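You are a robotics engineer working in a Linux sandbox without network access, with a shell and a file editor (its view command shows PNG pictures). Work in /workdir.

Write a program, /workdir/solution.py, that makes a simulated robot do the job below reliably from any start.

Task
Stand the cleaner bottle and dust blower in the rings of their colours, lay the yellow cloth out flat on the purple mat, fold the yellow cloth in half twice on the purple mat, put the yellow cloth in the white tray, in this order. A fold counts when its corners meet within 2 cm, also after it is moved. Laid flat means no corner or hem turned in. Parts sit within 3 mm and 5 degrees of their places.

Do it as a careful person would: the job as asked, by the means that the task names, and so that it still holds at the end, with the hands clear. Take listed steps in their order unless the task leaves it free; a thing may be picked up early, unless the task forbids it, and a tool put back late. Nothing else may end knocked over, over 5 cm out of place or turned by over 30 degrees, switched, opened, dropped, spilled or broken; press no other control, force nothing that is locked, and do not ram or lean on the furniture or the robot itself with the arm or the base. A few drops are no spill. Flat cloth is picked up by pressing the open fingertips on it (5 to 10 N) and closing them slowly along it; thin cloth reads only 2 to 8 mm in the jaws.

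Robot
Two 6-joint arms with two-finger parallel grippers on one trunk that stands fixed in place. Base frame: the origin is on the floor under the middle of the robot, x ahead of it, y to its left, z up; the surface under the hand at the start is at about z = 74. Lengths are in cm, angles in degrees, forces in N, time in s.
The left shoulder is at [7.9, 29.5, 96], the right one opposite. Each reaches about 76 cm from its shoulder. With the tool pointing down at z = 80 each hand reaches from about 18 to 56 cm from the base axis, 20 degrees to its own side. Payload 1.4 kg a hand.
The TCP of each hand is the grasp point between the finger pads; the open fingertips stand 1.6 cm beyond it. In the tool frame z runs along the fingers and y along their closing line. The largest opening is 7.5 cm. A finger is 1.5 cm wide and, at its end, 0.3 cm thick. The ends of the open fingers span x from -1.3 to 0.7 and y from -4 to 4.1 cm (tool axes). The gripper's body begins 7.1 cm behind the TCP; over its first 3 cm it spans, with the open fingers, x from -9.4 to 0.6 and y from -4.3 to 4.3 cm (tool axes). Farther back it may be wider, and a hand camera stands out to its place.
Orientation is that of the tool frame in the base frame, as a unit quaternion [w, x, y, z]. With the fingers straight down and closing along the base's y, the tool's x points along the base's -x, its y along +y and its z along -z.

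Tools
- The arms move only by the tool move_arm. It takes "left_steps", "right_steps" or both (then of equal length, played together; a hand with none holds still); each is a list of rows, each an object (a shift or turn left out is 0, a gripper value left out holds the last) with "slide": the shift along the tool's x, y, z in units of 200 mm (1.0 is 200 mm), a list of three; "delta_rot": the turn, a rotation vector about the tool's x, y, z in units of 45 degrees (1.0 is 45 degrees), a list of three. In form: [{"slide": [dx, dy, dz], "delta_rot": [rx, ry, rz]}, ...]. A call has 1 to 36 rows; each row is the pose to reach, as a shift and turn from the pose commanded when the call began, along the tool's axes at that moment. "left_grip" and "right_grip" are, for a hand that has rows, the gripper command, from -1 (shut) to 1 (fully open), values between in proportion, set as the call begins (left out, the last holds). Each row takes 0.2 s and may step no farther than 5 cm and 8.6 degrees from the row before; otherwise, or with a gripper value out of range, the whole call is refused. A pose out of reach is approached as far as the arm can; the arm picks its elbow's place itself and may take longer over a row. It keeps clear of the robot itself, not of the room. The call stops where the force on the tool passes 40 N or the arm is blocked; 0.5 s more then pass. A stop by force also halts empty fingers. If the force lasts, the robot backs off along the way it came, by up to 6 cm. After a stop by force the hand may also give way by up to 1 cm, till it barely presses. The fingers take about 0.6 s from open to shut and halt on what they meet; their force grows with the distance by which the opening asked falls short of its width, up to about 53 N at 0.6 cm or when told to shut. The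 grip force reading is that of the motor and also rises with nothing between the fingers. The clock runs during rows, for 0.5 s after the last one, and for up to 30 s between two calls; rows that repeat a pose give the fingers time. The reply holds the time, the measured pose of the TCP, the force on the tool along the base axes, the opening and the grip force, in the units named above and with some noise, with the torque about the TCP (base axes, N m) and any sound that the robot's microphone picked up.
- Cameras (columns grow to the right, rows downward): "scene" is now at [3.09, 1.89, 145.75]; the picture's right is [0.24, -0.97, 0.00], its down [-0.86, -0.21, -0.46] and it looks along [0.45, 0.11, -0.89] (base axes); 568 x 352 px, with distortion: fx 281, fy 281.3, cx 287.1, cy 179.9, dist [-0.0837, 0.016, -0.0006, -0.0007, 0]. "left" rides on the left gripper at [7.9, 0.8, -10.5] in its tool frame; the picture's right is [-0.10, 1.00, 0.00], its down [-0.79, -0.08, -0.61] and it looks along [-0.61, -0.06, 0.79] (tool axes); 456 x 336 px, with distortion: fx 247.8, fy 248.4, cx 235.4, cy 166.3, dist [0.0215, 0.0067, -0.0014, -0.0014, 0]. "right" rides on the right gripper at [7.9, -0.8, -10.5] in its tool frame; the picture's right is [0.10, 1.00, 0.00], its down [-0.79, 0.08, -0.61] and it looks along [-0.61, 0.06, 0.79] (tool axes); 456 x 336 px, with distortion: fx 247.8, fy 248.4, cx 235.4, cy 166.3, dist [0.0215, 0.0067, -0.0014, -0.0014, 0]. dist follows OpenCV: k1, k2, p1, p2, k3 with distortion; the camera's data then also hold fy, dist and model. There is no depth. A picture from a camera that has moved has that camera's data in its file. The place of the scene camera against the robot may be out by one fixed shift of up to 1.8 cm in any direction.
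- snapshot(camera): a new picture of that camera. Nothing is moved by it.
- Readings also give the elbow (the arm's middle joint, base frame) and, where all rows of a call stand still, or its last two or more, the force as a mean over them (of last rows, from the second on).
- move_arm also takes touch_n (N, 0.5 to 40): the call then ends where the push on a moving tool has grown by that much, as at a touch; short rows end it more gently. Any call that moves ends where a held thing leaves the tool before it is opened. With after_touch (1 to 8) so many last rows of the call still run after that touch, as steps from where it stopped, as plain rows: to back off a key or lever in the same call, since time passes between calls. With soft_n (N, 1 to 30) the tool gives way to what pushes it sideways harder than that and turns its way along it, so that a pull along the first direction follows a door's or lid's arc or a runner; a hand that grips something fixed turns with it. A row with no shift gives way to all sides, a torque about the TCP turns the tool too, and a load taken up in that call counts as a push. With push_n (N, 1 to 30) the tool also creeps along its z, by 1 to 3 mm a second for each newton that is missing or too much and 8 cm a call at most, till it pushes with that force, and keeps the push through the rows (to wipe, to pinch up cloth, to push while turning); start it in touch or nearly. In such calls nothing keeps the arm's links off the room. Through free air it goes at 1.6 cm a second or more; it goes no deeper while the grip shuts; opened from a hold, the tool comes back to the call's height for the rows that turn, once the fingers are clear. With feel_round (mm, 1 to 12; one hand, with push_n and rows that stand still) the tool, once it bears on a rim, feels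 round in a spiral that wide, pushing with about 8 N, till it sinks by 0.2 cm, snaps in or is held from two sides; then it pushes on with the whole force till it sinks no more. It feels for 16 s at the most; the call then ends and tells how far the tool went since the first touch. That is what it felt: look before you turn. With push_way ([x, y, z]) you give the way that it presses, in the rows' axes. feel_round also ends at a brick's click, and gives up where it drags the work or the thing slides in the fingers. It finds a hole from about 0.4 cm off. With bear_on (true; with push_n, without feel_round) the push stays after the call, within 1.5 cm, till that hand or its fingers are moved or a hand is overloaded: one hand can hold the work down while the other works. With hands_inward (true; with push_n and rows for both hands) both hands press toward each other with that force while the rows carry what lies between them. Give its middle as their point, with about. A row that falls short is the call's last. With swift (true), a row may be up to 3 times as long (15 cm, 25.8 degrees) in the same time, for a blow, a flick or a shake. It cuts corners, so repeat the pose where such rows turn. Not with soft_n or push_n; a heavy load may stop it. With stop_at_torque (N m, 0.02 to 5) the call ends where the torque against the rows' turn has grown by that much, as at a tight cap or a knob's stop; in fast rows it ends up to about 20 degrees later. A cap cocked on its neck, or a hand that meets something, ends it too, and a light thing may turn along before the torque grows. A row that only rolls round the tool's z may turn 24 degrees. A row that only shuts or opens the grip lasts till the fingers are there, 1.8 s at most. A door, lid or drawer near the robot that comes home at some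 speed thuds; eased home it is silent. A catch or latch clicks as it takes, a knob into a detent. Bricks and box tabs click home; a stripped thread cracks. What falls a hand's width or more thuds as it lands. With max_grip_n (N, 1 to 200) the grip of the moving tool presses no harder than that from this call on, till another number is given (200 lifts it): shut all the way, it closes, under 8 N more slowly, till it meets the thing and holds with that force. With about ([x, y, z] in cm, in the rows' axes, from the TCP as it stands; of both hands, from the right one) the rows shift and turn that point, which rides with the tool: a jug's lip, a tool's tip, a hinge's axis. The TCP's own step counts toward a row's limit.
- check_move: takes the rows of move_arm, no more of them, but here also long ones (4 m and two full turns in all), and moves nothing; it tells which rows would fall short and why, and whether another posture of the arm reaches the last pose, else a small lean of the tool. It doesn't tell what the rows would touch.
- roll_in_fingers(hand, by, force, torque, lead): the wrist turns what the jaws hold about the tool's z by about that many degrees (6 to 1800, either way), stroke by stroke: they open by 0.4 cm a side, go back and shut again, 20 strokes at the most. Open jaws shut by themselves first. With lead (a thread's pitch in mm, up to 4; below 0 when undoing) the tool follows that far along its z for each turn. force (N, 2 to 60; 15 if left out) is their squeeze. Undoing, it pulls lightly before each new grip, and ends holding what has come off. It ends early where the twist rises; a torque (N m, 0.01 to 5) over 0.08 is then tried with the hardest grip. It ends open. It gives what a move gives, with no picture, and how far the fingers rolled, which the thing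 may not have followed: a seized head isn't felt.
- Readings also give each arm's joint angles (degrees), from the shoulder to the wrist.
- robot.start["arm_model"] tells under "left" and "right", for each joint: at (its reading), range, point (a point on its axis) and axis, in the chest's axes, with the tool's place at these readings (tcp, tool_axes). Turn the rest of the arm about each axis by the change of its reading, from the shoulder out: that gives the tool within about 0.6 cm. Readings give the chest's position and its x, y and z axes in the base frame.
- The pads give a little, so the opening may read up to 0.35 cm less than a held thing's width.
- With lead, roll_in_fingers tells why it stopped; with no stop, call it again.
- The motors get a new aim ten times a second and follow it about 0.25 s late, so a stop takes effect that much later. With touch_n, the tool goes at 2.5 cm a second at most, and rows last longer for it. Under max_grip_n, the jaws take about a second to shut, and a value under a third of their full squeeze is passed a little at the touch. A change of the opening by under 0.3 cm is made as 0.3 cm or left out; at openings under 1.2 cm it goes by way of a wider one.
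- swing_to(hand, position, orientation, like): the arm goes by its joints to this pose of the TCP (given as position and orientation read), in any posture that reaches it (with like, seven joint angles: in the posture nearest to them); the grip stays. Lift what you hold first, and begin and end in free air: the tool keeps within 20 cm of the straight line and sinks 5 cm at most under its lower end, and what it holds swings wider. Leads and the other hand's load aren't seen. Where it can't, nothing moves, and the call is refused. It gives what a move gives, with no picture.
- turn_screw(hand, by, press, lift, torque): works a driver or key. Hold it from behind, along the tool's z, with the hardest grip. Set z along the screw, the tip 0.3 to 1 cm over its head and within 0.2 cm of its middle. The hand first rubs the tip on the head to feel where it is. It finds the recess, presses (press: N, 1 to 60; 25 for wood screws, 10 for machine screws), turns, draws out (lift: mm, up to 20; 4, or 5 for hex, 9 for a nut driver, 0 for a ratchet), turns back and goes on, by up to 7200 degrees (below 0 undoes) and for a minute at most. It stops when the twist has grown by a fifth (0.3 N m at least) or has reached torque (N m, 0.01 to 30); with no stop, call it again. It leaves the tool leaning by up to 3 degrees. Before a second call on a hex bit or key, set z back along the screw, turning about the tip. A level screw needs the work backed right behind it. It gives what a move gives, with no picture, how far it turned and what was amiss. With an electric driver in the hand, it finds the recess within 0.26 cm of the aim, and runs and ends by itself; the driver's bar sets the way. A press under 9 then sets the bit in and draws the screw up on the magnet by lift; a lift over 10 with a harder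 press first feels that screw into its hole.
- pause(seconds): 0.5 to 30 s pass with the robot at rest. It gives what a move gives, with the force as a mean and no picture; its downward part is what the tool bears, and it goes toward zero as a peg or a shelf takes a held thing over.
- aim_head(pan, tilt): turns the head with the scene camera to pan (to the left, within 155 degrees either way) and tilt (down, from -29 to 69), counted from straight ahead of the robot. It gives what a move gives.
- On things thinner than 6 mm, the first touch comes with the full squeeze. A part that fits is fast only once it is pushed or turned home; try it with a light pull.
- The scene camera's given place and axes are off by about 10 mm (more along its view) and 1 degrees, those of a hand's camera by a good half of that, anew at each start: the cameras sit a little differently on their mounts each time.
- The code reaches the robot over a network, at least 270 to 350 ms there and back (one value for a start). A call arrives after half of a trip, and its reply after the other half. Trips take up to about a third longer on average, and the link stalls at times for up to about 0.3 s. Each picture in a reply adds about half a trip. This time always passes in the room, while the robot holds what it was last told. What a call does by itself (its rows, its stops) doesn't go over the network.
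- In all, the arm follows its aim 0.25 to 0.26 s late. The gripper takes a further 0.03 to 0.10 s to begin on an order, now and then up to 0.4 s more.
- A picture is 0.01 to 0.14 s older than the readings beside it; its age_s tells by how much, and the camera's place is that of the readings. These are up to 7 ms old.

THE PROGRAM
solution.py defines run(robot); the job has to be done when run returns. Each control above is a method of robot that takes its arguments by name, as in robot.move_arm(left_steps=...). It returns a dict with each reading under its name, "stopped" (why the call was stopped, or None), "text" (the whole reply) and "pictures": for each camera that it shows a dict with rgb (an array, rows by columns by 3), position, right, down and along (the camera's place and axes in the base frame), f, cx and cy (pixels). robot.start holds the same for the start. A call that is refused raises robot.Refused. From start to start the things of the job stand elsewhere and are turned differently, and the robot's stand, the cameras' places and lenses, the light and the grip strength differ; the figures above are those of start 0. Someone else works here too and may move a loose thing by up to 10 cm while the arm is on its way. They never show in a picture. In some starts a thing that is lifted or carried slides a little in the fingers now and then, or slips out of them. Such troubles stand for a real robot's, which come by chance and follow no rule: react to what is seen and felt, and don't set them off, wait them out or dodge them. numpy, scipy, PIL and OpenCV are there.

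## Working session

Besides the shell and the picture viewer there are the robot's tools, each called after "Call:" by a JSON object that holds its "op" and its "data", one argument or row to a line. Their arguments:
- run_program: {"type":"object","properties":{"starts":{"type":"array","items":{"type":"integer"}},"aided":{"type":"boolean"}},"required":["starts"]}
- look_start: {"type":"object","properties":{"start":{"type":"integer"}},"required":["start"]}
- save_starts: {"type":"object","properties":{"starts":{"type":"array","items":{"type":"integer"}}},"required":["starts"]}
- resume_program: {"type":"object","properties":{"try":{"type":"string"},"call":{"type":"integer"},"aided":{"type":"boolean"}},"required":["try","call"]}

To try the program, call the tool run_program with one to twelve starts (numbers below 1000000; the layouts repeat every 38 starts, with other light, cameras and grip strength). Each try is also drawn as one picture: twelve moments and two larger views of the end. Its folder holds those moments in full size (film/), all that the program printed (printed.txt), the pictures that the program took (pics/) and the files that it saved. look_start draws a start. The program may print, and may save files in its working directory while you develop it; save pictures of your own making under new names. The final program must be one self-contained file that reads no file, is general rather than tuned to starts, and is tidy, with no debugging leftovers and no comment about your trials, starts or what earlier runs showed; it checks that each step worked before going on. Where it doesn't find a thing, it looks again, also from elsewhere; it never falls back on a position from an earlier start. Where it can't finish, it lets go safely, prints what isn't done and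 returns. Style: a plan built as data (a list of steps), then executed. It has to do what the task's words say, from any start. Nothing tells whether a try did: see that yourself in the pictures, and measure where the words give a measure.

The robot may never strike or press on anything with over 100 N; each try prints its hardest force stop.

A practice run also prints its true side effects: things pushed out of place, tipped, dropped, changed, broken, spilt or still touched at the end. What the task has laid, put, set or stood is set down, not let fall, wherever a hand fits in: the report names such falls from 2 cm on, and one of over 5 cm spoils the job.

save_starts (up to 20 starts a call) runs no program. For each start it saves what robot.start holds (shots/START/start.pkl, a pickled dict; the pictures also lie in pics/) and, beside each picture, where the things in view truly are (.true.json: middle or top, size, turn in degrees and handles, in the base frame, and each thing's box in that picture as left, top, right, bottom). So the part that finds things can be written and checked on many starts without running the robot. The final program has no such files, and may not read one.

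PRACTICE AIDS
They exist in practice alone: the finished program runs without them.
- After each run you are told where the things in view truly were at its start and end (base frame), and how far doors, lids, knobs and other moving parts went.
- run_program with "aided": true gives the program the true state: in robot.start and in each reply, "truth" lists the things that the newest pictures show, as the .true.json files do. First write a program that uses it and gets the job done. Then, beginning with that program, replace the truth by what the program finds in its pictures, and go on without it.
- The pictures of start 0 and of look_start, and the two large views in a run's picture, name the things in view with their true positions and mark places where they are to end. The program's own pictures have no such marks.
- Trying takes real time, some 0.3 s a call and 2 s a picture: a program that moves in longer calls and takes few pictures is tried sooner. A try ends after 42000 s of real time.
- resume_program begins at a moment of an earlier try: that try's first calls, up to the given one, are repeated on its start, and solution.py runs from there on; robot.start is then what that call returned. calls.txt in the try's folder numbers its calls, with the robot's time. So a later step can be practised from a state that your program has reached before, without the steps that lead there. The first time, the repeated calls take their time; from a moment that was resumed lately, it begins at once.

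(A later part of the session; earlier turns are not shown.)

View /workdir/view/a.png

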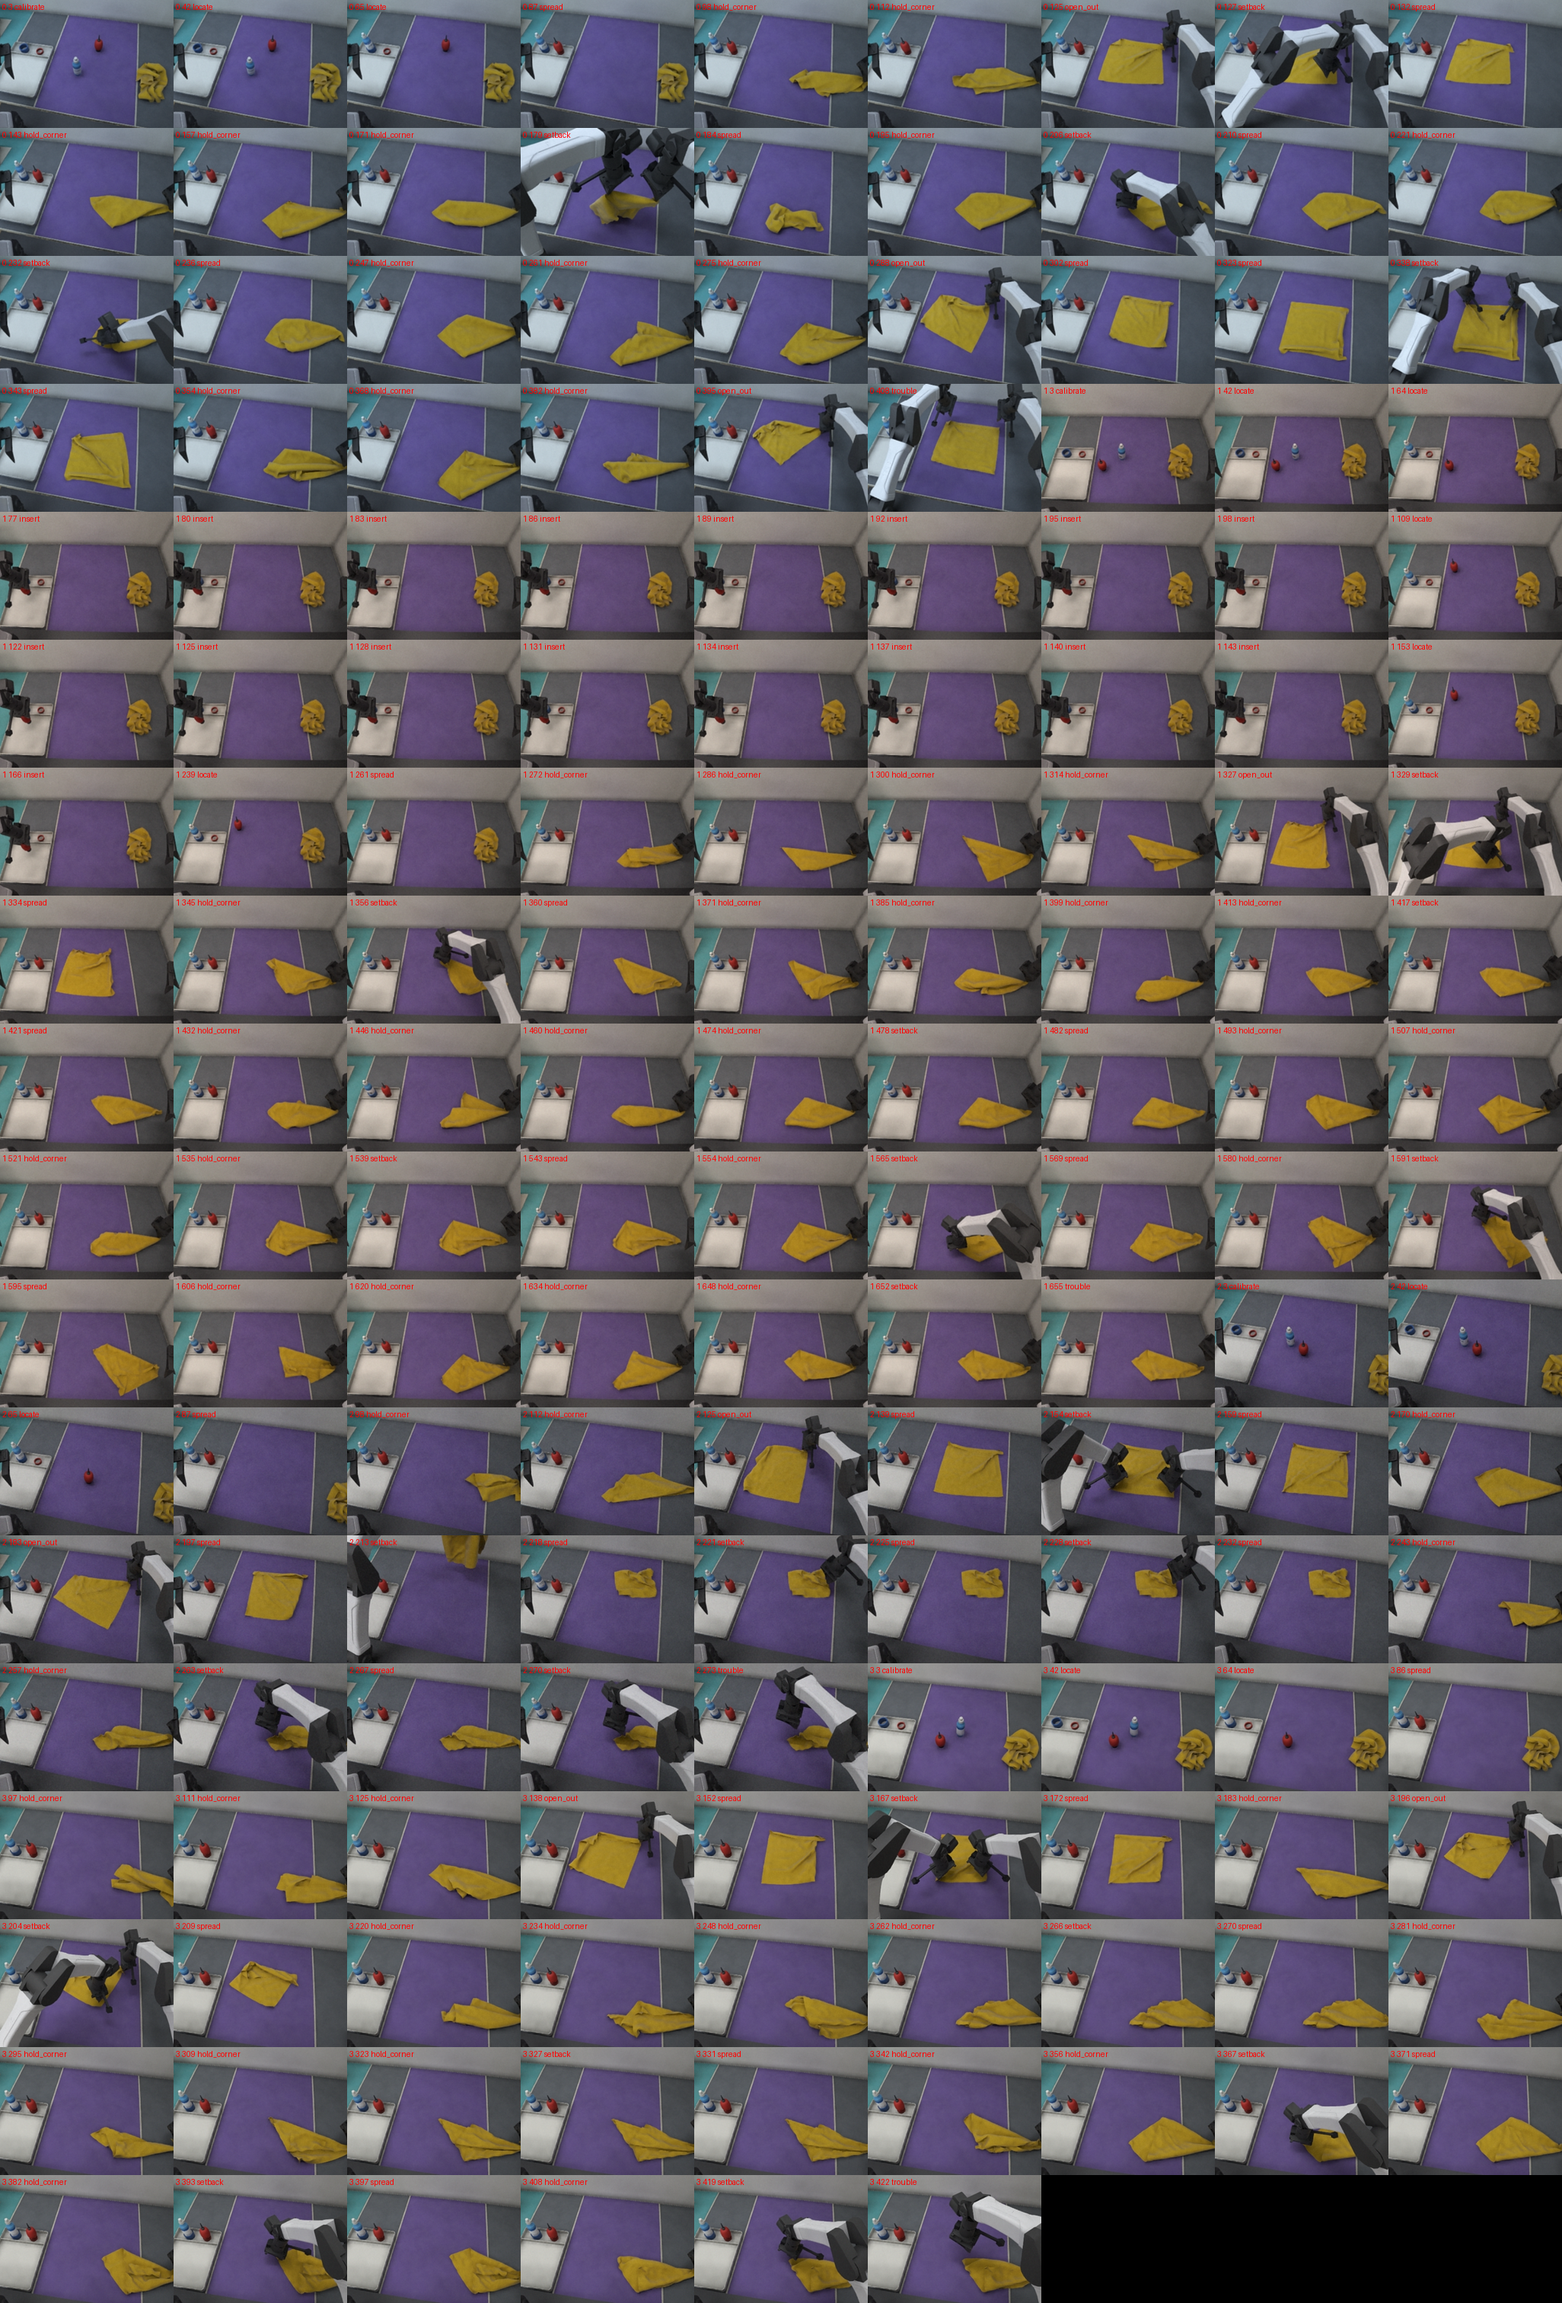

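```bash
cd /workdir && grep -H "pinched" runs/018_start*/dbg.txt | sed 's/runs.018_start//; s/.dbg.txt//' | awk '{print}' | cut -c1-100 | sort -t' ' -k1,1 | awk '{g=$(NF-1); if (g<0.1) print}' ; grep -h pinched runs/018_start*/dbg.txt | wc -l; grep -h pinched runs/018_start*/dbg.txt | awk '{print $(NF-3)}' | sort -n | uniq -c | tr '\n' ' '; echo; grep -h -B3 "SETBACK the cloth did not" runs/018_start*/dbg.txt | cut -c1-150 | grep -v "<" | head -60; echo; head -30 runs/018_start1/dbg.txt | cut -c1-170; echo; head -40 runs/018_start5/dbg.txt | cut -c1-170
```

```text
105
      5 0      86 8       8 16       3 24       1 31       1 38       1 44 
[177] pinched left [ 35.27 -15.9 ] yaw -58 lean 16 gap 0.18 52.9
[178]    REACH right hand row 16 (row 16: the arm would meet the other arm; short by 1.5 cm and 0.0 degrees)
[178] SETBACK the cloth did not come along [0.18, 0.24]
--
[191] pinched right [ 30.62 -10.31] yaw 70 lean 8 gap 0.24 53.5
[191] -- trail ()
[205] SETBACK the cloth did not come along [7.48, 0.0]
--
[217] pinched right [ 43.39 -32.7 ] yaw 60 lean 0 gap 0.24 53.0
[217] -- trail ()
[231] SETBACK the cloth did not come along [3.98, 0.0]
--
[323] flat? False share 0.866 sides [32.  34.7 32.9 33.2] diag [46.6 47.3] ang [75, 95, 98, 95] dev -0.5/2.5 -0.7/0.0 -1.4/0.0 -1.0/1.1
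[323] -- lay_again (True)
[330] pinched left [59.3  18.99] yaw 49 lean 24 gap 0.2 53.1
[337] SETBACK the cloth did not come along [0.2, 0.01]
--
[341] pinched right [ 32.32 -11.43] yaw 72 lean 8 gap 0.26 13.8
[341] -- trail ()
[355] SETBACK the cloth did not come along [7.48, 0.0]
--
[550] -- trail ()
[564]    STOPPED stopped in row 2 (right hand): the held thing left the tool; the commanded pose is now the measured one
[564] SETBACK the cloth did not come along [3.99, 0.0]
--
[576] pinched right [31.89 -1.95] yaw -259 lean 8 gap 0.21 59.4
[576] -- trail ()
[590] SETBACK the cloth did not come along [3.99, 0.0]
--
[139] -- lay_again (False)
[146] pinched left [36.8  18.85] yaw -45 lean 8 gap 0.28 6.2
[153]    STOPPED stopped in row 2 (right hand): the held thing left the tool; the commanded pose is now the measured one
[153] SETBACK the cloth did not come along [0.28, 0.1]
--
[197] -- lay_again (False)
[204] pinched left [39.57 16.29] yaw -44 lean 8 gap 0.19 49.7
[211] pinched right [39.6  -1.65] yaw 44 lean 8 gap 0.36 49.5
[212] SETBACK the cloth did not come along [0.19, 0.34]
--
[152] -- lay_again (False)
[159] pinched left [35.88 13.23] yaw -39 lean 8 gap 0.2 15.3
[166]    STOPPED stopped in row 2 (right hand): the held thing left the tool; the commanded pose is now the measured one
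[166] SETBACK the cloth did not come along [0.2, 0.0]
--
[189] pinched left [31.77 -8.7 ] yaw -73 lean 8 gap 0.27 8.5
[203] SETBACK the cloth did not come along [0.0, 0.31]
--
[352] pinched right [47.31  0.29] yaw 88 lean 8 gap 0.27 12.5
[352] -- trail ()
[366] SETBACK the cloth did not come along [4.01, 0.0]
--
[378] -- trail ()
[392]    STOPPED stopped in row 2 (right hand): the held thing left the tool; the commanded pose is now the measured one
[392] SETBACK the cloth did not come along [4.01, 0.0]
--
[404] pinched right [42.41 -3.98] yaw 81 lean 8 gap 0.27 7.1
[404] -- trail ()
[418] SETBACK the cloth did not come along [4.01, 0.0]
--
[182] pinched right [33.42  1.73] yaw -263 lean 8 gap 0.25 14.7

[41] mat [49.57 -1.49  0.36 73.97]
[52] pick  -> ([ 2.66 -0.    7.22], R(z=[-0.36  0.01 -0.93])) 
[59] insert  -> (True, ([ 2.98 -0.08  7.44], R(z=[-0.38  0.01 -0.92]))) 
[62] stands  -> True 
[62] DONE cleaner bottle 104.1
[74] pick  -> ([2.42 0.   5.31], R(z=[-0.39 -0.   -0.92])) 
[98] insert  -> (False, ([ 2.36 -0.23  5.24], R(z=[-0.39  0.02 -0.92]))) (1.3s)
[107] set_down  -> None 
[119] pick  -> ([ 2.1  -0.    5.21], R(z=[-0.38 -0.   -0.93])) 
[143] insert  -> (False, ([2.33 0.17 5.44], R(z=[-0.4  -0.02 -0.91]))) (1.3s)
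[151] set_down  -> None 
[163] pick  -> ([ 2.02 -0.    5.32], R(z=[-0.37  0.   -0.93])) 
[229] insert  -> (False, ([ 2.31 -0.21  6.49], R(z=[-0.36 -0.   -0.93]))) (1.2s)
[237] set_down  -> None 
[249] pick  -> ([2.53 0.   5.4 ], R(z=[-0.39  0.   -0.92])) 
[256] insert  -> (True, ([2.45 0.04 5.35], R(z=[-0.38 -0.01 -0.92]))) 
[259] stands  -> True 
[259] DONE dust blower 408.4
[260] saved stood
[261]   <spread> t=412 open 0.26 top 6.3 (38.0 -27.4 0.1) (36.6 -37.8 0.4) (53.5 -30.6 0.1) (43.8 -23.1 0.1) sides [10.5 18.3 12.2  7.2]
[261] flat? False share 0.253 sides [22.7 11.9 19.  10.4] diag [21.6 25.4] ang [154, 150, 141, 127] dev -2.9/0.0 -3.0/0.0 -2.1/0.0 -1.6/0.0
[261] -- open_out ()
[268] pinched right [ 56.72 -34.38] yaw -14 lean 8 gap 0.2 6.3
[268] -- trail ()
[272]   <hold_corner> t=449 open 0.34 top 4.3 (33.6 -3.7 0.1) (40.6 -9.9 1.6) (44.3 -36.1 0.4) (43.8 -20.6 0.1) sides [ 9.5 26.6 15.5 19.8]
[282] pinched right [34.07 -6.46] yaw -264 lean 8 gap 0.27 14.9
[282] -- trail ()
[286]   <hold_corner> t=490 open 0.31 top 4.3 (40.2 -39.0 3.4) (36.0 -15.2 0.1) (42.1 2.6 1.1) (39.1 -12.5 0.1) sides [24.4 18.8 15.3 26.7]
[296] pinched right [41.67  0.17] yaw 67 lean 8 gap 0.2 59.4
[296] -- trail ()

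[41] mat [59.61  3.48  0.04 74.11]
[52] pick  -> ([2.96 0.   7.41], R(z=[-0.36  0.   -0.93])) 
[61] insert  -> (True, ([ 3.05 -0.1   7.46], R(z=[-0.37  0.   -0.93]))) 
[64] stands  -> True 
[64] DONE cleaner bottle 102.6
[76] pick  -> ([ 1.92 -0.    5.17], R(z=[-0.38  0.01 -0.93])) 
[113] insert  -> (True, ([ 1.92 -0.    5.17], R(z=[-0.38  0.01 -0.93]))) 
[116] stands  -> False 
[117]    REACH left hand  row 12 (row 12: joint 4 at its end (1 is at the shoulder); short by 0.5 cm and 1.0 degrees)
[118] stands  -> False 
[122] pick  -> None 
[127] pick  -> None 
[134] pick  -> None 
[139] pick  -> None 
[144] pick  -> None 
[149] pick  -> None 
[154] pick  -> None 
[159] pick  -> None 
[164] pick  -> None 
[164] TROUBLE the dust blower does not stand in its ring
```

```bash
cd /workdir && cat src/40_things.py
```

```text
# ---------------------------------------------------------------- the bottle, the blower and the tray

class Shape:
    """A solid of revolution. Its pose is the middle of its foot and a frame whose z is its axis."""

    def __init__(self, name, colour, parts, circles, hole=0.0):
        self.name, self.colour, self.circles, self.hole = name, colour, circles, hole
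        self.colours = [colour for colour, _ in parts]
        self.profile = np.concatenate([line for _, line in parts]).astype(float)
        self.height, self.radius = self.profile.max(0)
        rows = []
        for index, (_, line) in enumerate(parts):
            for a, b in zip(np.array(line[:-1], float), np.array(line[1:], float)):
                count = math.ceil(length(b - a) / 0.45)
                rows += [(*(a + (b - a) * (k + 0.5) / count), *unit(b - a), index) for k in range(count)]
        self.levels, self.radii, self.rises, self.spreads, self.parts = np.array(rows).T
        self.main = max(index for index, name in enumerate(self.colours) if name == colour)
        self.middle = self.levels[self.parts == self.main].mean()

    def hides(self, pose, points, eye, margin=-0.06):
        """Whether the shape stands between the eye and each point."""
        way = points[:, None] + unit(eye - points)[:, None] * np.arange(0.15, 14, 0.3)[:, None]
        local = (way - pose[0]) @ pose[1]
        level, radius = local[..., 2], length(local[..., :2])
        inside = (level > -margin) & (level < self.height + margin) & (radius > self.hole - margin - 0.1)
        return (inside & (radius < np.interp(level, *self.profile.T) + margin)).any(1)

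    def side(self, eye, angles):
        """Points on the side, in the shape's frame, at given angles from the direction of the eye."""
        angles = angles + math.atan2(eye[1], eye[0])
        out = at(np.stack([np.cos(angles), np.sin(angles)], -1), 0)
        return out * self.radii[:, None, None] + UP * self.levels[:, None, None], out

    def blot(self, view, pose, margin=0.0):
        """Takes the shape out of a picture's mask of its colour."""
        points, out = self.side(UP, np.radians(np.tile(np.arange(0, 360, 30.0), (len(self.levels), 1))))
        pixels = view.project(pose[0] + (points + margin * out).reshape(-1, 3) @ pose[1].T)
        hull = cv2.convexHull(np.clip(pixels, -2000, 2000).astype(np.int32))
        view.colour(self.colour)[cv2.fillConvexPoly(np.zeros(view.hue.shape, np.uint8), hull, 1) > 0] = False

    def likeness(self, view, pose, shifts=np.zeros((1, 3))):
        """How well the picture shows the shape's colours at a pose, for each shift of it."""
        eye = (view.position - pose[0]) @ pose[1]
        points, out = self.side(eye, np.radians(np.tile(np.arange(-165, 180, 30.0), (len(self.levels), 1))))
        normals = out * self.rises[:, None, None] - UP * self.spreads[:, None, None]
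        front = np.sum(normals * unit(eye - points), -1) > 0.2
        parts, points = np.tile(self.parts[:, None], 12)[front], pose[0] + points[front] @ pose[1].T
        seen = ~self.hides(pose, points, view.position)
        score = np.ones(len(shifts))
        for index, colour in enumerate(self.colours):
            spots = points[seen & (parts == index)]
            if len(spots) > 2:
                pixels = view.project(spots + shifts[:, None])
                share = np.where(view.shows(pixels, 0), sample(view.colour(colour), pixels), 0.6).mean(1)
                score *= share if index == self.main else 0.5 + share / 2
        return score

    def search(self, view, pose, reach, step):
        """The best score and pose within reach of a pose."""
        shifts = at(grid(reach, step), 0)
        score = self.likeness(view, pose, shifts)
        return score.max(), (pose[0] + shifts[score >= 0.97 * score.max()].mean(0), pose[1])

    def edges(self, eye, squeezed):
        """Points and tangents of the outline and the sharp circles, in the shape's frame."""
        cosine = (self.radii + self.spreads * (eye[2] - self.levels) / np.maximum(self.rises, 1e-3)) / length(eye[:2])
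        points, out = self.side(eye, np.arccos(np.clip(cosine, -1, 1))[:, None] * [-1, 1])
        tangents = out * self.spreads[:, None, None] + UP * self.rises[:, None, None]
        keep = (np.abs(cosine) < 0.98) & (np.abs(self.levels - squeezed[0]) > squeezed[1])
        ring = at([heading(a) for a in range(0, 360, 10)], 0)
        return (np.vstack([points[keep].reshape(-1, 3)] + [ring * radius + UP * level for level, radius in self.circles]),
                np.vstack([tangents[keep].reshape(-1, 3)] + [np.cross(UP, ring)] * len(self.circles)))

    def fit(self, view, pose, spread, axes=np.eye(3), squeezed=(0, -1), cover=None):
        """Shifts and turns a pose, within a spread along given axes, till its edges lie on the picture's.

        Gives the share of the edges that were found, and the pose."""
        pivot = pose[0] + pose[1][:, 2] * self.height / 2

        def moved(x):
            change = turn(axes @ x[3:])
            return pivot + axes @ x[:3] + change @ (pose[0] - pivot), change @ pose[1]

        def pixels_of(points, x):
            base, frame = moved(x)
            return view.project(base + points @ frame.T)

        x = np.zeros(6)
        for reach, scale in ((8, 5), (6, 3), (4, 2), (3, 1.2), (2, 0.8), (2, 0.6)):
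            base, frame = moved(x)
            points, tangents = self.edges((view.position - base) @ frame, squeezed)
            spots = base + points @ frame.T
            keep = view.shows(view.project(spots), 4) & ~self.hides((base, frame), spots, view.position)
            if cover:
                keep &= ~cover[0].hides(cover[1], spots, view.position, 0.3)
            if keep.sum() < 12:
                return 0.0, pose
            points, pixels = points[keep], pixels_of(points[keep], x)
            normals = unit(left_of(pixels_of(points + 0.01 * tangents[keep], x) - pixels))
            found, rise = steepest(view.smooth, pixels, normals, reach)
            miss = np.sum((found - pixels) * normals, 1)
            change = np.array([np.sum((pixels_of(points, x + 1e-3 * e) - pixels) * normals, 1) for e in np.eye(6)]) * 1e3
            weight = np.clip(rise / 15, 0, 1) ** 2 / (1 + (miss / scale) ** 2) ** 2 / (1 + scale) ** 2
            firmness = np.array(spread, float) ** -2
            x += np.linalg.solve(change * weight @ change.T + np.diag(firmness), change @ (weight * miss) - firmness * x)
        return np.mean((np.abs(miss) < 1.2) & (rise > 4)), moved(x)

    def find(self, view, table, allowed):
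        """Searches a whole picture for the shape, standing or lying; gives the best score and pose."""
        lying = [turn([0, 0, yaw]) @ turn([0, 90, 0]) for yaw in range(0, 360, 15)]
        _, _, stats, middles = cv2.connectedComponentsWithStats(view.colour(self.colour).astype(np.uint8))
        best = 0.0, None
        for area, pixel in zip(stats[1:, 4], middles[1:]):
            for frame in [np.eye(3)] + lying:
                middle = view.on_plane(pixel, table + (self.middle if frame[2, 2] > 0.5 else self.radius))
                size = area * (length(middle - view.position) / view.focal) ** 2
                if 6 < size < 150 and allowed(middle):
                    score, pose = self.search(view, (middle - frame[:, 2] * self.middle, frame), 2.4, 0.8)
                    best = max(best, (score * (1 if frame[2, 2] > 0.5 else 0.85), pose), key=lambda entry: entry[0])
        return self.search(view, best[1], 1.5, 0.25) if best[1] else best


def ring_shape(colour, height, inner, outer):
    parts = [(colour, [(0, outer), (height, outer), (height, inner)])]
    ring = Shape(colour + " ring", colour, parts, [(0, outer), (height, outer), (height, inner), (0, inner)], inner)
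    ring.profile = ring.profile[:2]
    return ring


BOTTLE = Shape("cleaner bottle", "blue",
               [("blue", [(0, 1.85), (0.15, 2), (2, 2)]), ("pale", [(2, 2.05), (7.3, 2.05)]),
                ("blue", [(7.3, 2.05), (8.7, 2.05), (9.7, 2), (11.3, 1.05), (11.6, 1.05)]),
                ("pale", [(11.6, 1.2), (12.8, 1.2), (12.81, 0.73), (14.4, 0.73)])],
               [(0.05, 1.95), (2, 2.05), (7.3, 2.05), (8.7, 2.05)])
BLOWER = Shape("dust blower", "red",
               [("black", [(0, 1.5), (1.7, 1.5)]),
                ("red", [(1.7, 1.55), (2, 1.9), (2.5, 2.14), (3, 2.27), (4, 2.4), (5, 2.44), (6, 2.4), (7, 2.25),
                         (7.5, 2.1), (8, 1.75), (8.35, 0.9)]),
                ("black", [(8.35, 0.87), (9, 0.87), (9.4, 0.38), (12.8, 0.18)])],
               [(0, 1.5), (8.35, 0.87)])
RINGS = {BOTTLE: ring_shape("blue", 3.16, 2.2, 2.67), BLOWER: ring_shape("red", 1.44, 1.7, 2.16)}
GRIP_LEVEL = {BOTTLE: 8.0, BLOWER: 5.9}
SQUEEZED = {BOTTLE: (7.8, 1.5), BLOWER: (5.4, 2.9)}     # the levels whose outline the fingers change: middle and reach

TRAY = np.array([33.0, 25.6])                   # outer depth and width
TRAY_FLOOR, TRAY_RIM = 0.4, 2.8                 # over the table
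RING_SPOTS = {BOTTLE: (12.4, 5.0), BLOWER: (12.4, -5.0)}
CLOTH_SPOT = (-3.8, 0.0)                        # the middle of the large compartment


def find_tray(view, table, near, yaw):
    """Middle and turn of the tray: the rectangle that is pale within its rim and darker outside."""
    along = np.linspace(-0.45, 0.45, 12)
    sides = [(np.c_[along, np.full(12, s / 2)], (0, s)) for s in (1, -1)] + [(np.c_[np.full(12, s / 2), along], (s, 0)) for s in (1, -1)]
    rim = np.vstack([line * TRAY for line, _ in sides])
    out = np.repeat([normal for _, normal in sides], 12, 0)
    pale = view.smooth.min(2)
    best = 0.0, np.asarray(near, float), yaw
    for reach, step, turns, band in ((18, 1.5, np.arange(-30, 31, 6), 1.6), (1.5, 0.5, np.arange(-4, 5), 0.8), (0.5, 0.25, (-0.5, 0, 0.5), 0.5)):
        middles, tried = best[1] + grid(reach, step), []
        for angle in best[2] + np.array(turns):
            frame = turn([0, 0, angle])[:2, :2]
            inside, outside = (sample(pale, view.project(at(middles[:, None] + (rim + side * band * out) @ frame.T, table + TRAY_RIM)))
                               for side in (-1, 1))
            score = np.clip((inside - outside) / (inside + outside + 20), -0.1, 0.2).mean(1)
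            for thing, spot in RING_SPOTS.items():
                top = at(middles + frame @ spot, table + RINGS[thing].height)[:, None] + at(grid(2, 1), 0)
                score += 0.1 * sample(view.colour(thing.colour), view.project(top)).mean(1)
            tried.append((score.max(), middles[score.argmax()], angle))
        best = max(tried, key=lambda entry: entry[0])
    return best
```

```bash
cd /workdir && wc -l src/*.py dev/*.py && cat src/10_geometry.py src/20_rig.py
```

```text
   228 src/10_geometry.py
   137 src/20_rig.py
   176 src/30_survey.py
   173 src/40_things.py
    82 src/50_sheet.py
   164 src/60_job.py
   301 src/70_stand.py
   234 src/80_cloth.py
    64 dev/base.py
    70 dev/calib.py
    30 dev/calib2.py
    25 dev/cam.py
    75 dev/cl.py
    38 dev/e1.py
    22 dev/e10.py
    30 dev/e11.py
    47 dev/e12.py
    46 dev/e13.py
    13 dev/e14.py
    12 dev/e15.py
    12 dev/e16.py
     8 dev/e17.py
    13 dev/e18.py
    12 dev/e19.py
    27 dev/e2.py
    11 dev/e20.py
    16 dev/e21.py
     8 dev/e22.py
     8 dev/e23.py
    15 dev/e3.py
    35 dev/e4.py
    38 dev/e5.py
    14 dev/e6.py
    25 dev/e7.py
    26 dev/e8.py
    26 dev/e9.py
    19 dev/g.py
    91 dev/hooks.py
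    27 dev/kin.py
    15 dev/lib.py
    15 dev/mont.py
     9 dev/off.py
    14 dev/p.py
    26 dev/replay.py
    21 dev/t.py
    22 dev/t2.py
    22 dev/top.py
   436 dev/x.py
    14 dev/z.py
  2992 total
import math

import cv2
import numpy as np
from scipy.spatial.transform import Rotation

HANDS = ("left", "right")
UP = np.array([0.0, 0.0, 1.0])
FINGERS_DOWN = np.diag([-1.0, 1.0, -1.0])
TIP = 1.6             # the fingertips stand this far beyond the TCP
JAWS = 7.5            # largest opening

# Hue and its leeway, range of saturation, range of brightness.
COLOURS = {"purple": (266, 30, (0.2, 1), (0.1, 1)), "yellow": (48, 17, (0.28, 1), (0.06, 1)),
           "red": (2, 20, (0.4, 1), (0.08, 1)), "blue": (214, 21, (0.33, 1), (0.1, 1)),
           "pale": (0, 180, (0, 0.27), (0.25, 1)), "black": (0, 180, (0, 1), (0, 0.27))}


class Trouble(Exception):
    """A step cannot be finished."""


class Setback(Exception):
    """One attempt at a step has failed."""


# ---------------------------------------------------------------- geometry

def turn(vector):
    """Rotation matrix of a rotation vector in degrees."""
    return Rotation.from_rotvec(np.array(vector, float), degrees=True).as_matrix()


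def turn_of(matrix):
    return Rotation.from_matrix(matrix).as_rotvec(degrees=True)


def unit(v):
    v = np.asarray(v, float)
    return v / (np.linalg.norm(v, axis=-1, keepdims=True) + 1e-12)


def length(v):
    return np.linalg.norm(v, axis=-1)


def heading(degrees):
    return np.array([math.cos(math.radians(degrees)), math.sin(math.radians(degrees))])


def bearing(v):
    return math.degrees(math.atan2(v[1], v[0]))


def wrap(degrees, period=360.0):
    return (degrees + period / 2) % period - period / 2


def left_of(v):
    v = np.asarray(v, float)
    return np.stack([-v[..., 1], v[..., 0]], -1)


def at(xy, z):
    xy = np.asarray(xy, float)[..., :2]
    return np.concatenate([xy, np.broadcast_to(z, xy.shape[:-1])[..., None]], -1)


def facing(yaw, lean=0.0, roll=0.0):
    """Tool axes with the camera looking along yaw and the fingers leaning that way from straight down."""
    return turn([0, 0, yaw]) @ turn([0, -lean, 0]) @ FINGERS_DOWN @ turn([0, 0, roll])


def other(hand):
    return HANDS[hand == "left"]


class Linkage:
    """Closed-form kinematics of one arm, with its lengths taken from the arm model."""

    JOINTS = [0, 1, 3, 4, 5, 6]

    def __init__(self, model, chest):
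        points = np.array(model["point"], float)[self.JOINTS] + chest
        axes = unit(np.array(model["axis"], float)[self.JOINTS])
        self.limits = np.array(model["range"], float)[self.JOINTS]
        self.base = points[0, :2]
        self.sign = np.sign(axes[0, 2])
        self.shoulder = np.array([length(points[1, :2] - self.base), points[1, 2]])
        self.upper = length(points[2] - points[1])
        self.fore = length(points[3] - points[2])
        reading = np.array(model["at"], float)[self.JOINTS]
        out = at(heading(self.sign * reading[0]), 0)
        forearm = points[3] - points[2]
        self.crook = reading[1] + reading[2] - math.degrees(math.atan2(forearm @ out, forearm[2]))
        wrist = points[4] + axes[4] * ((points[3] - points[4]) @ axes[4])
        self.link = length(wrist - points[3])
        self.wrist = np.array(model["tool_axes"], float) @ (wrist - chest - model["tcp"])

    def chain(self, q):
        """Shoulder, elbow and both wrist joints, then the TCP and the tool axes."""
        yaw = self.sign * q[0]
        out = at(heading(yaw), 0)
        joints = [at(self.base, self.shoulder[1]) + out * self.shoulder[0]]
        pitch = q[1] + q[2] + q[3]
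        for size, angle in ((self.upper, q[1]), (self.fore, q[1] + q[2] - self.crook), (self.link, pitch)):
            joints.append(joints[-1] + size * (out * math.sin(math.radians(angle)) + UP * math.cos(math.radians(angle))))
        first, second, third = turn([[0, 0, yaw], [0, pitch - 180, 0], [self.sign * (90 - q[4]), 0, 0]])
        axes = first @ second @ third @ FINGERS_DOWN @ turn([0, 0, self.sign * q[5]])
        return np.array(joints), joints[-1] - axes @ self.wrist, axes

    def forward(self, q):
        return self.chain(q)[1:]

    def inverse(self, position, axes):
        """Joint angles for a tool pose; a negative elbow angle says that it is too far away."""
        wrist = position + axes @ self.wrist
        yaw = bearing(wrist[:2] - self.base)
        out = at(heading(yaw), 0)
        along = axes[:, 2]
        pitch = math.atan2(along @ out, along[2]) % (2 * math.pi)
        swing = math.degrees(math.asin(np.clip(along[:2] @ left_of(out), -1, 1)))
        r = length(wrist[:2] - self.base) - self.shoulder[0] - self.link * math.sin(pitch)
        z = wrist[2] - self.shoulder[1] - self.link * math.cos(pitch)
        cosine = (r * r + z * z - self.upper ** 2 - self.fore ** 2) / (2 * self.upper * self.fore)
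        bend = math.acos(min(max(cosine, -1), 1))
        shoulder = math.degrees(math.atan2(r, z) - math.atan2(self.fore * math.sin(bend), self.upper + self.fore * math.cos(bend)))
        elbow = math.degrees(bend) + self.crook - 200 * max(cosine - 1, 0)
        back = out * math.cos(pitch) - UP * math.sin(pitch)
        roll = math.degrees(math.atan2(-(back @ axes[:, 1]), back @ axes[:, 0]))
        return np.array([self.sign * yaw, shoulder, elbow, math.degrees(pitch) - shoulder - elbow,
                         90 - self.sign * swing, self.sign * roll])

    def slack(self, q):
        """Degrees left before a joint ends or the elbow is straight."""
        return min((q - self.limits[:, 0]).min(), (self.limits[:, 1] - q).min(), q[2] - self.crook - 12)


class View:
    """A picture with its camera: projects points of the room and casts rays through pixels."""

    def __init__(self, picture):
        self.rgb = np.asarray(picture["rgb"])
        self.given = (np.array(picture["position"], float),
                      Rotation.from_matrix(np.array([picture[k] for k in ("right", "down", "along")], float).T).as_matrix())
        self.position, self.axes = self.given
        self.focal = picture["f"]
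        self.lens = np.array([[picture["f"], 0, picture["cx"]], [0, picture.get("fy", picture["f"]), picture["cy"]], [0, 0, 1.0]])
        self.distortion = np.array(picture.get("dist", np.zeros(5)), float)
        self.smooth = cv2.GaussianBlur(self.rgb.astype(np.float32), (0, 0), 0.7)
        self.hue, self.saturation, self.value = cv2.split(cv2.cvtColor(self.smooth / 255, cv2.COLOR_RGB2HSV))
        self.colours = {}

    def project(self, points):
        local = (np.asarray(points, float) - self.position) @ self.axes
        x, y = np.moveaxis(local[..., :2] / np.maximum(local[..., 2:], 1e-3), -1, 0)
        r2 = np.minimum(x * x + y * y, 2.5)
        k1, k2, p1, p2, k3 = self.distortion
        gain = 1 + r2 * (k1 + r2 * (k2 + r2 * k3))
        u = x * gain + 2 * p1 * x * y + p2 * (r2 + 2 * x * x)
        v = y * gain + p1 * (r2 + 2 * y * y) + 2 * p2 * x * y
        return np.stack([u, v], -1) * self.lens.diagonal()[:2] + self.lens[:2, 2]

    def local_rays(self, pixels):
        pixels = np.asarray(pixels, float)
        if not pixels.size:
            return np.zeros((0, 3))
        flat = cv2.undistortPointsIter(pixels.reshape(-1, 1, 2), self.lens, self.distortion, None, None,
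                                       (cv2.TERM_CRITERIA_COUNT, 12, 0))
        return unit(at(flat.reshape(pixels.shape), 1.0))

    def rays(self, pixels):
        return self.local_rays(pixels) @ self.axes.T

    def on_plane(self, pixels, z):
        rays = self.rays(pixels)
        return self.position + rays * ((z - self.position[2]) / np.minimum(rays[..., 2:], -1e-3))

    def shows(self, pixels, margin=2):
        height, width = self.hue.shape
        return np.all((pixels >= margin) & (pixels <= np.array([width, height]) - 1 - margin), -1)

    def colour(self, name):
        """Which pixels have a named colour."""
        if name not in self.colours:
            hue, width, saturation, value = COLOURS[name]
            self.colours[name] = ((np.abs(wrap(self.hue - hue)) <= width) & (self.saturation >= saturation[0]) &
                                  (self.saturation <= saturation[1]) & (self.value >= value[0]) & (self.value <= value[1]))
        return self.colours[name]


def sample(image, pixels):
    """Values of an image between its pixels; zero outside of it."""
    spots = np.asarray(pixels, np.float32)
    rows = spots.reshape(-1, spots.shape[-2] if spots.ndim > 1 else 1, 2)
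    if not rows.size:
        return np.zeros(spots.shape[:-1] + image.shape[2:])
    return cv2.remap(np.asarray(image, np.float32), rows, None, cv2.INTER_LINEAR).reshape(spots.shape[:-1] + image.shape[2:])


def outlines(mask, least=100):
    found = cv2.findContours(mask.astype(np.uint8), cv2.RETR_EXTERNAL, cv2.CHAIN_APPROX_NONE)[0]
    return sorted((c[:, 0].astype(float) for c in found if cv2.contourArea(c) >= least), key=len, reverse=True)


def outward(outline, span=3):
    """Unit normals of a closed outline."""
    normals = unit(left_of(np.roll(outline, -span, 0) - np.roll(outline, span, 0)))
    return -normals * np.sign(cv2.contourArea(outline.astype(np.float32), True))


def steepest(image, pixels, normals, reach):
    """Where a grey image rises most along each normal, or a coloured one changes most, and by how much a pixel."""
    steps = np.arange(-reach - 0.5, reach + 0.51, 0.25)
    values = sample(image, pixels[:, None] + steps[:, None] * normals[:, None])
    rise = values[:, 4:] - values[:, :-4]
    if rise.ndim == 3:
        rise = length(rise)
    peak = rise.max(1)
    near = np.abs(np.arange(rise.shape[1]) - rise.argmax(1)[:, None]) < 8
    weight = np.clip(rise - 0.7 * peak[:, None], 0, None) * near
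    return pixels + normals * (weight @ steps[2:-2] / (weight.sum(1) + 1e-9))[:, None], peak


def grid(reach, step):
    """Points of a square grid round the origin."""
    ticks = np.arange(-reach, reach + step / 2, step)
    return np.stack(np.meshgrid(ticks, ticks, indexing="ij"), -1).reshape(-1, 2)


# ---------------------------------------------------------------- the robot

# Balls (x, y, z, radius in the tool's frame) that cover a finger, from its inner face on, and the rest of the hand.
FINGER_BALLS = np.array([(0, 0.15, 1, 0.6), (-1, 0.7, -2, 1.4), (-1, 1, -5.5, 1.5), (-4, 1, -5.5, 1.5), (-8, 1, -7, 1.5)])
HAND_BALLS = np.array([(-4.4, 0, -12, 4.6), (-4.4, 0, -17, 4.5), (8, 0, -11, 2.4)])
LIMB_RADII = (7.0, 5.5, 4.5)


def hand_balls(opening=JAWS):
    finger = FINGER_BALLS + [0, opening / 2, 0, 0]
    return np.vstack([finger, finger * [1, -1, 1, 1], HAND_BALLS])


def room_between(a, b):
    """The least distance between two sets of balls."""
    return (length(a[:, None, :3] - b[:, :3]) - a[:, 3:] - b[:, 3]).min()


class Arm:
    """One arm: its linkage, its calibration and the pose that it was last told."""

    def __init__(self, hand, start):
        self.hand = hand
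        self.linkage = Linkage(start["arm_model"][hand], np.array(start["chest position"], float))
        self.offsets = np.zeros(6)
        self.take(start)
        self.told = self.read
        self.adrift = False

    def take(self, reply):
        w, x, y, z = reply[self.hand + "_orientation"]
        self.read = np.array(reply[self.hand + "_position"], float), Rotation.from_quat([x, y, z, w]).as_matrix()
        self.joints = self.linkage.inverse(*self.read)
        self.gap = reply[self.hand + "_finger_gap"]
        self.force = np.array(reply.get(self.hand + "_mean force", reply[self.hand + "_ft_force"]), float)

    @property
    def pose(self):
        """Where the tool truly is."""
        return self.linkage.forward(self.joints + self.offsets)

    @property
    def goal(self):
        """Where the tool would truly be if it had followed its last command exactly."""
        return self.linkage.forward(self.linkage.inverse(*self.told) + self.offsets)

    def command_for(self, pose):
        q = self.linkage.inverse(*pose)
        if q[2] <= self.linkage.crook:
            return pose
        return self.linkage.forward(q - self.offsets)

    def slack(self, pose):
        return self.linkage.slack(self.linkage.inverse(*pose) - self.offsets)

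    def bearing_to(self, point):
        return bearing(np.asarray(point)[:2] - self.linkage.base)

    def balls(self, pose):
        """Balls that cover the whole arm when its tool has a pose."""
        joints, hand = self.linkage.chain(self.linkage.inverse(*pose))[0], hand_balls(4.5)
        limbs = [np.c_[np.linspace(a, b, 6), np.full(6, radius)] for a, b, radius in zip(joints, joints[1:], LIMB_RADII)]
        return np.vstack(limbs + [np.c_[pose[0] + hand[:, :3] @ pose[1].T, hand[:, 3]]])


def between(a, b, share):
    return a[0] + (b[0] - a[0]) * share, a[1] @ turn(turn_of(a[1].T @ b[1]) * share)


def shifted(pose, shift):
    return pose[0] + shift, pose[1]


def in_steps(starts, legs, step, twist=7.5):
    """Cuts the legs of a way into steps; a leg holds one pose for each hand."""
    rows = []
    for leg in legs:
        count = max(max(length(b[0] - a[0]) / step, length(turn_of(a[1].T @ b[1])) / twist) for a, b in zip(starts, leg))
        count = max(1, math.ceil(count))
        rows += [[between(a, b, (i + 1) / count) for a, b in zip(starts, leg)] for i in range(count)]
        starts = leg
    return rows


class Rig:
    """The robot, moved by true poses in the base frame."""

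    def __init__(self, robot):
        self.robot = robot
        self.arms = {hand: Arm(hand, robot.start) for hand in HANDS}

    def call(self, name, **arguments):
        reply = getattr(self.robot, name)(**arguments)
        if "left_position" in reply:
            for arm in self.arms.values():
                arm.take(reply)
        return reply

    def move(self, ways, step=3.5, hold=0, opening=None, exact=False, **options):
        """Moves the hands through their way points, step cm a row; says whether they got through.

        With exact, the command makes up for how far each hand now rests off its last command."""
        arms = [self.arms[hand] for hand in ways]
        ways = [way if isinstance(way, list) else [way] for way in ways.values()]
        if exact:
            ways = [[shifted(pose, np.clip(arm.goal[0] - arm.pose[0], -1, 1)) for pose in way] for arm, way in zip(arms, ways)]
        rows = in_steps([arm.goal for arm in arms], zip(*ways), step)
        rows = [[arm.command_for(pose) for arm, pose in zip(arms, row)] for row in rows + rows[-1:] * hold]
        rows = in_steps([arm.told for arm in arms], rows, 4.9, 8.4)
        for first in range(0, len(rows), 36):
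            part = rows[first:first + 36]
            arguments = dict(options)
            for arm, poses in zip(arms, zip(*part)):
                position, axes = arm.told
                arguments[arm.hand + "_steps"] = [{"slide": ((p - position) @ axes / 20).round(6).tolist(),
                                                   "delta_rot": (turn_of(axes.T @ a) / 45).round(6).tolist()} for p, a in poses]
                if opening is not None:
                    arguments[arm.hand + "_grip"] = 2 * opening / JAWS - 1
            reply = self.call("move_arm", **arguments)
            yielding = "push_n" in options or "soft_n" in options
            short = bool(reply["stopped"])
            for arm, pose in zip(arms, part[-1]):
                short |= not yielding and (length(arm.read[0] - pose[0]) > 2.5 or length(turn_of(arm.read[1].T @ pose[1])) > 8)
            for arm, pose in zip(arms, part[-1]):
                arm.told = arm.read if short or yielding or arm.adrift else pose
                arm.adrift = short or yielding
            if short:
                return False
        return True

    def grip(self, hands, opening, **options):
        """Opens or shuts fingers with the hands at rest."""
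        for hand in hands:
            options.update({hand + "_steps": [{}], hand + "_grip": 2 * opening / JAWS - 1})
        self.call("move_arm", **options)
```

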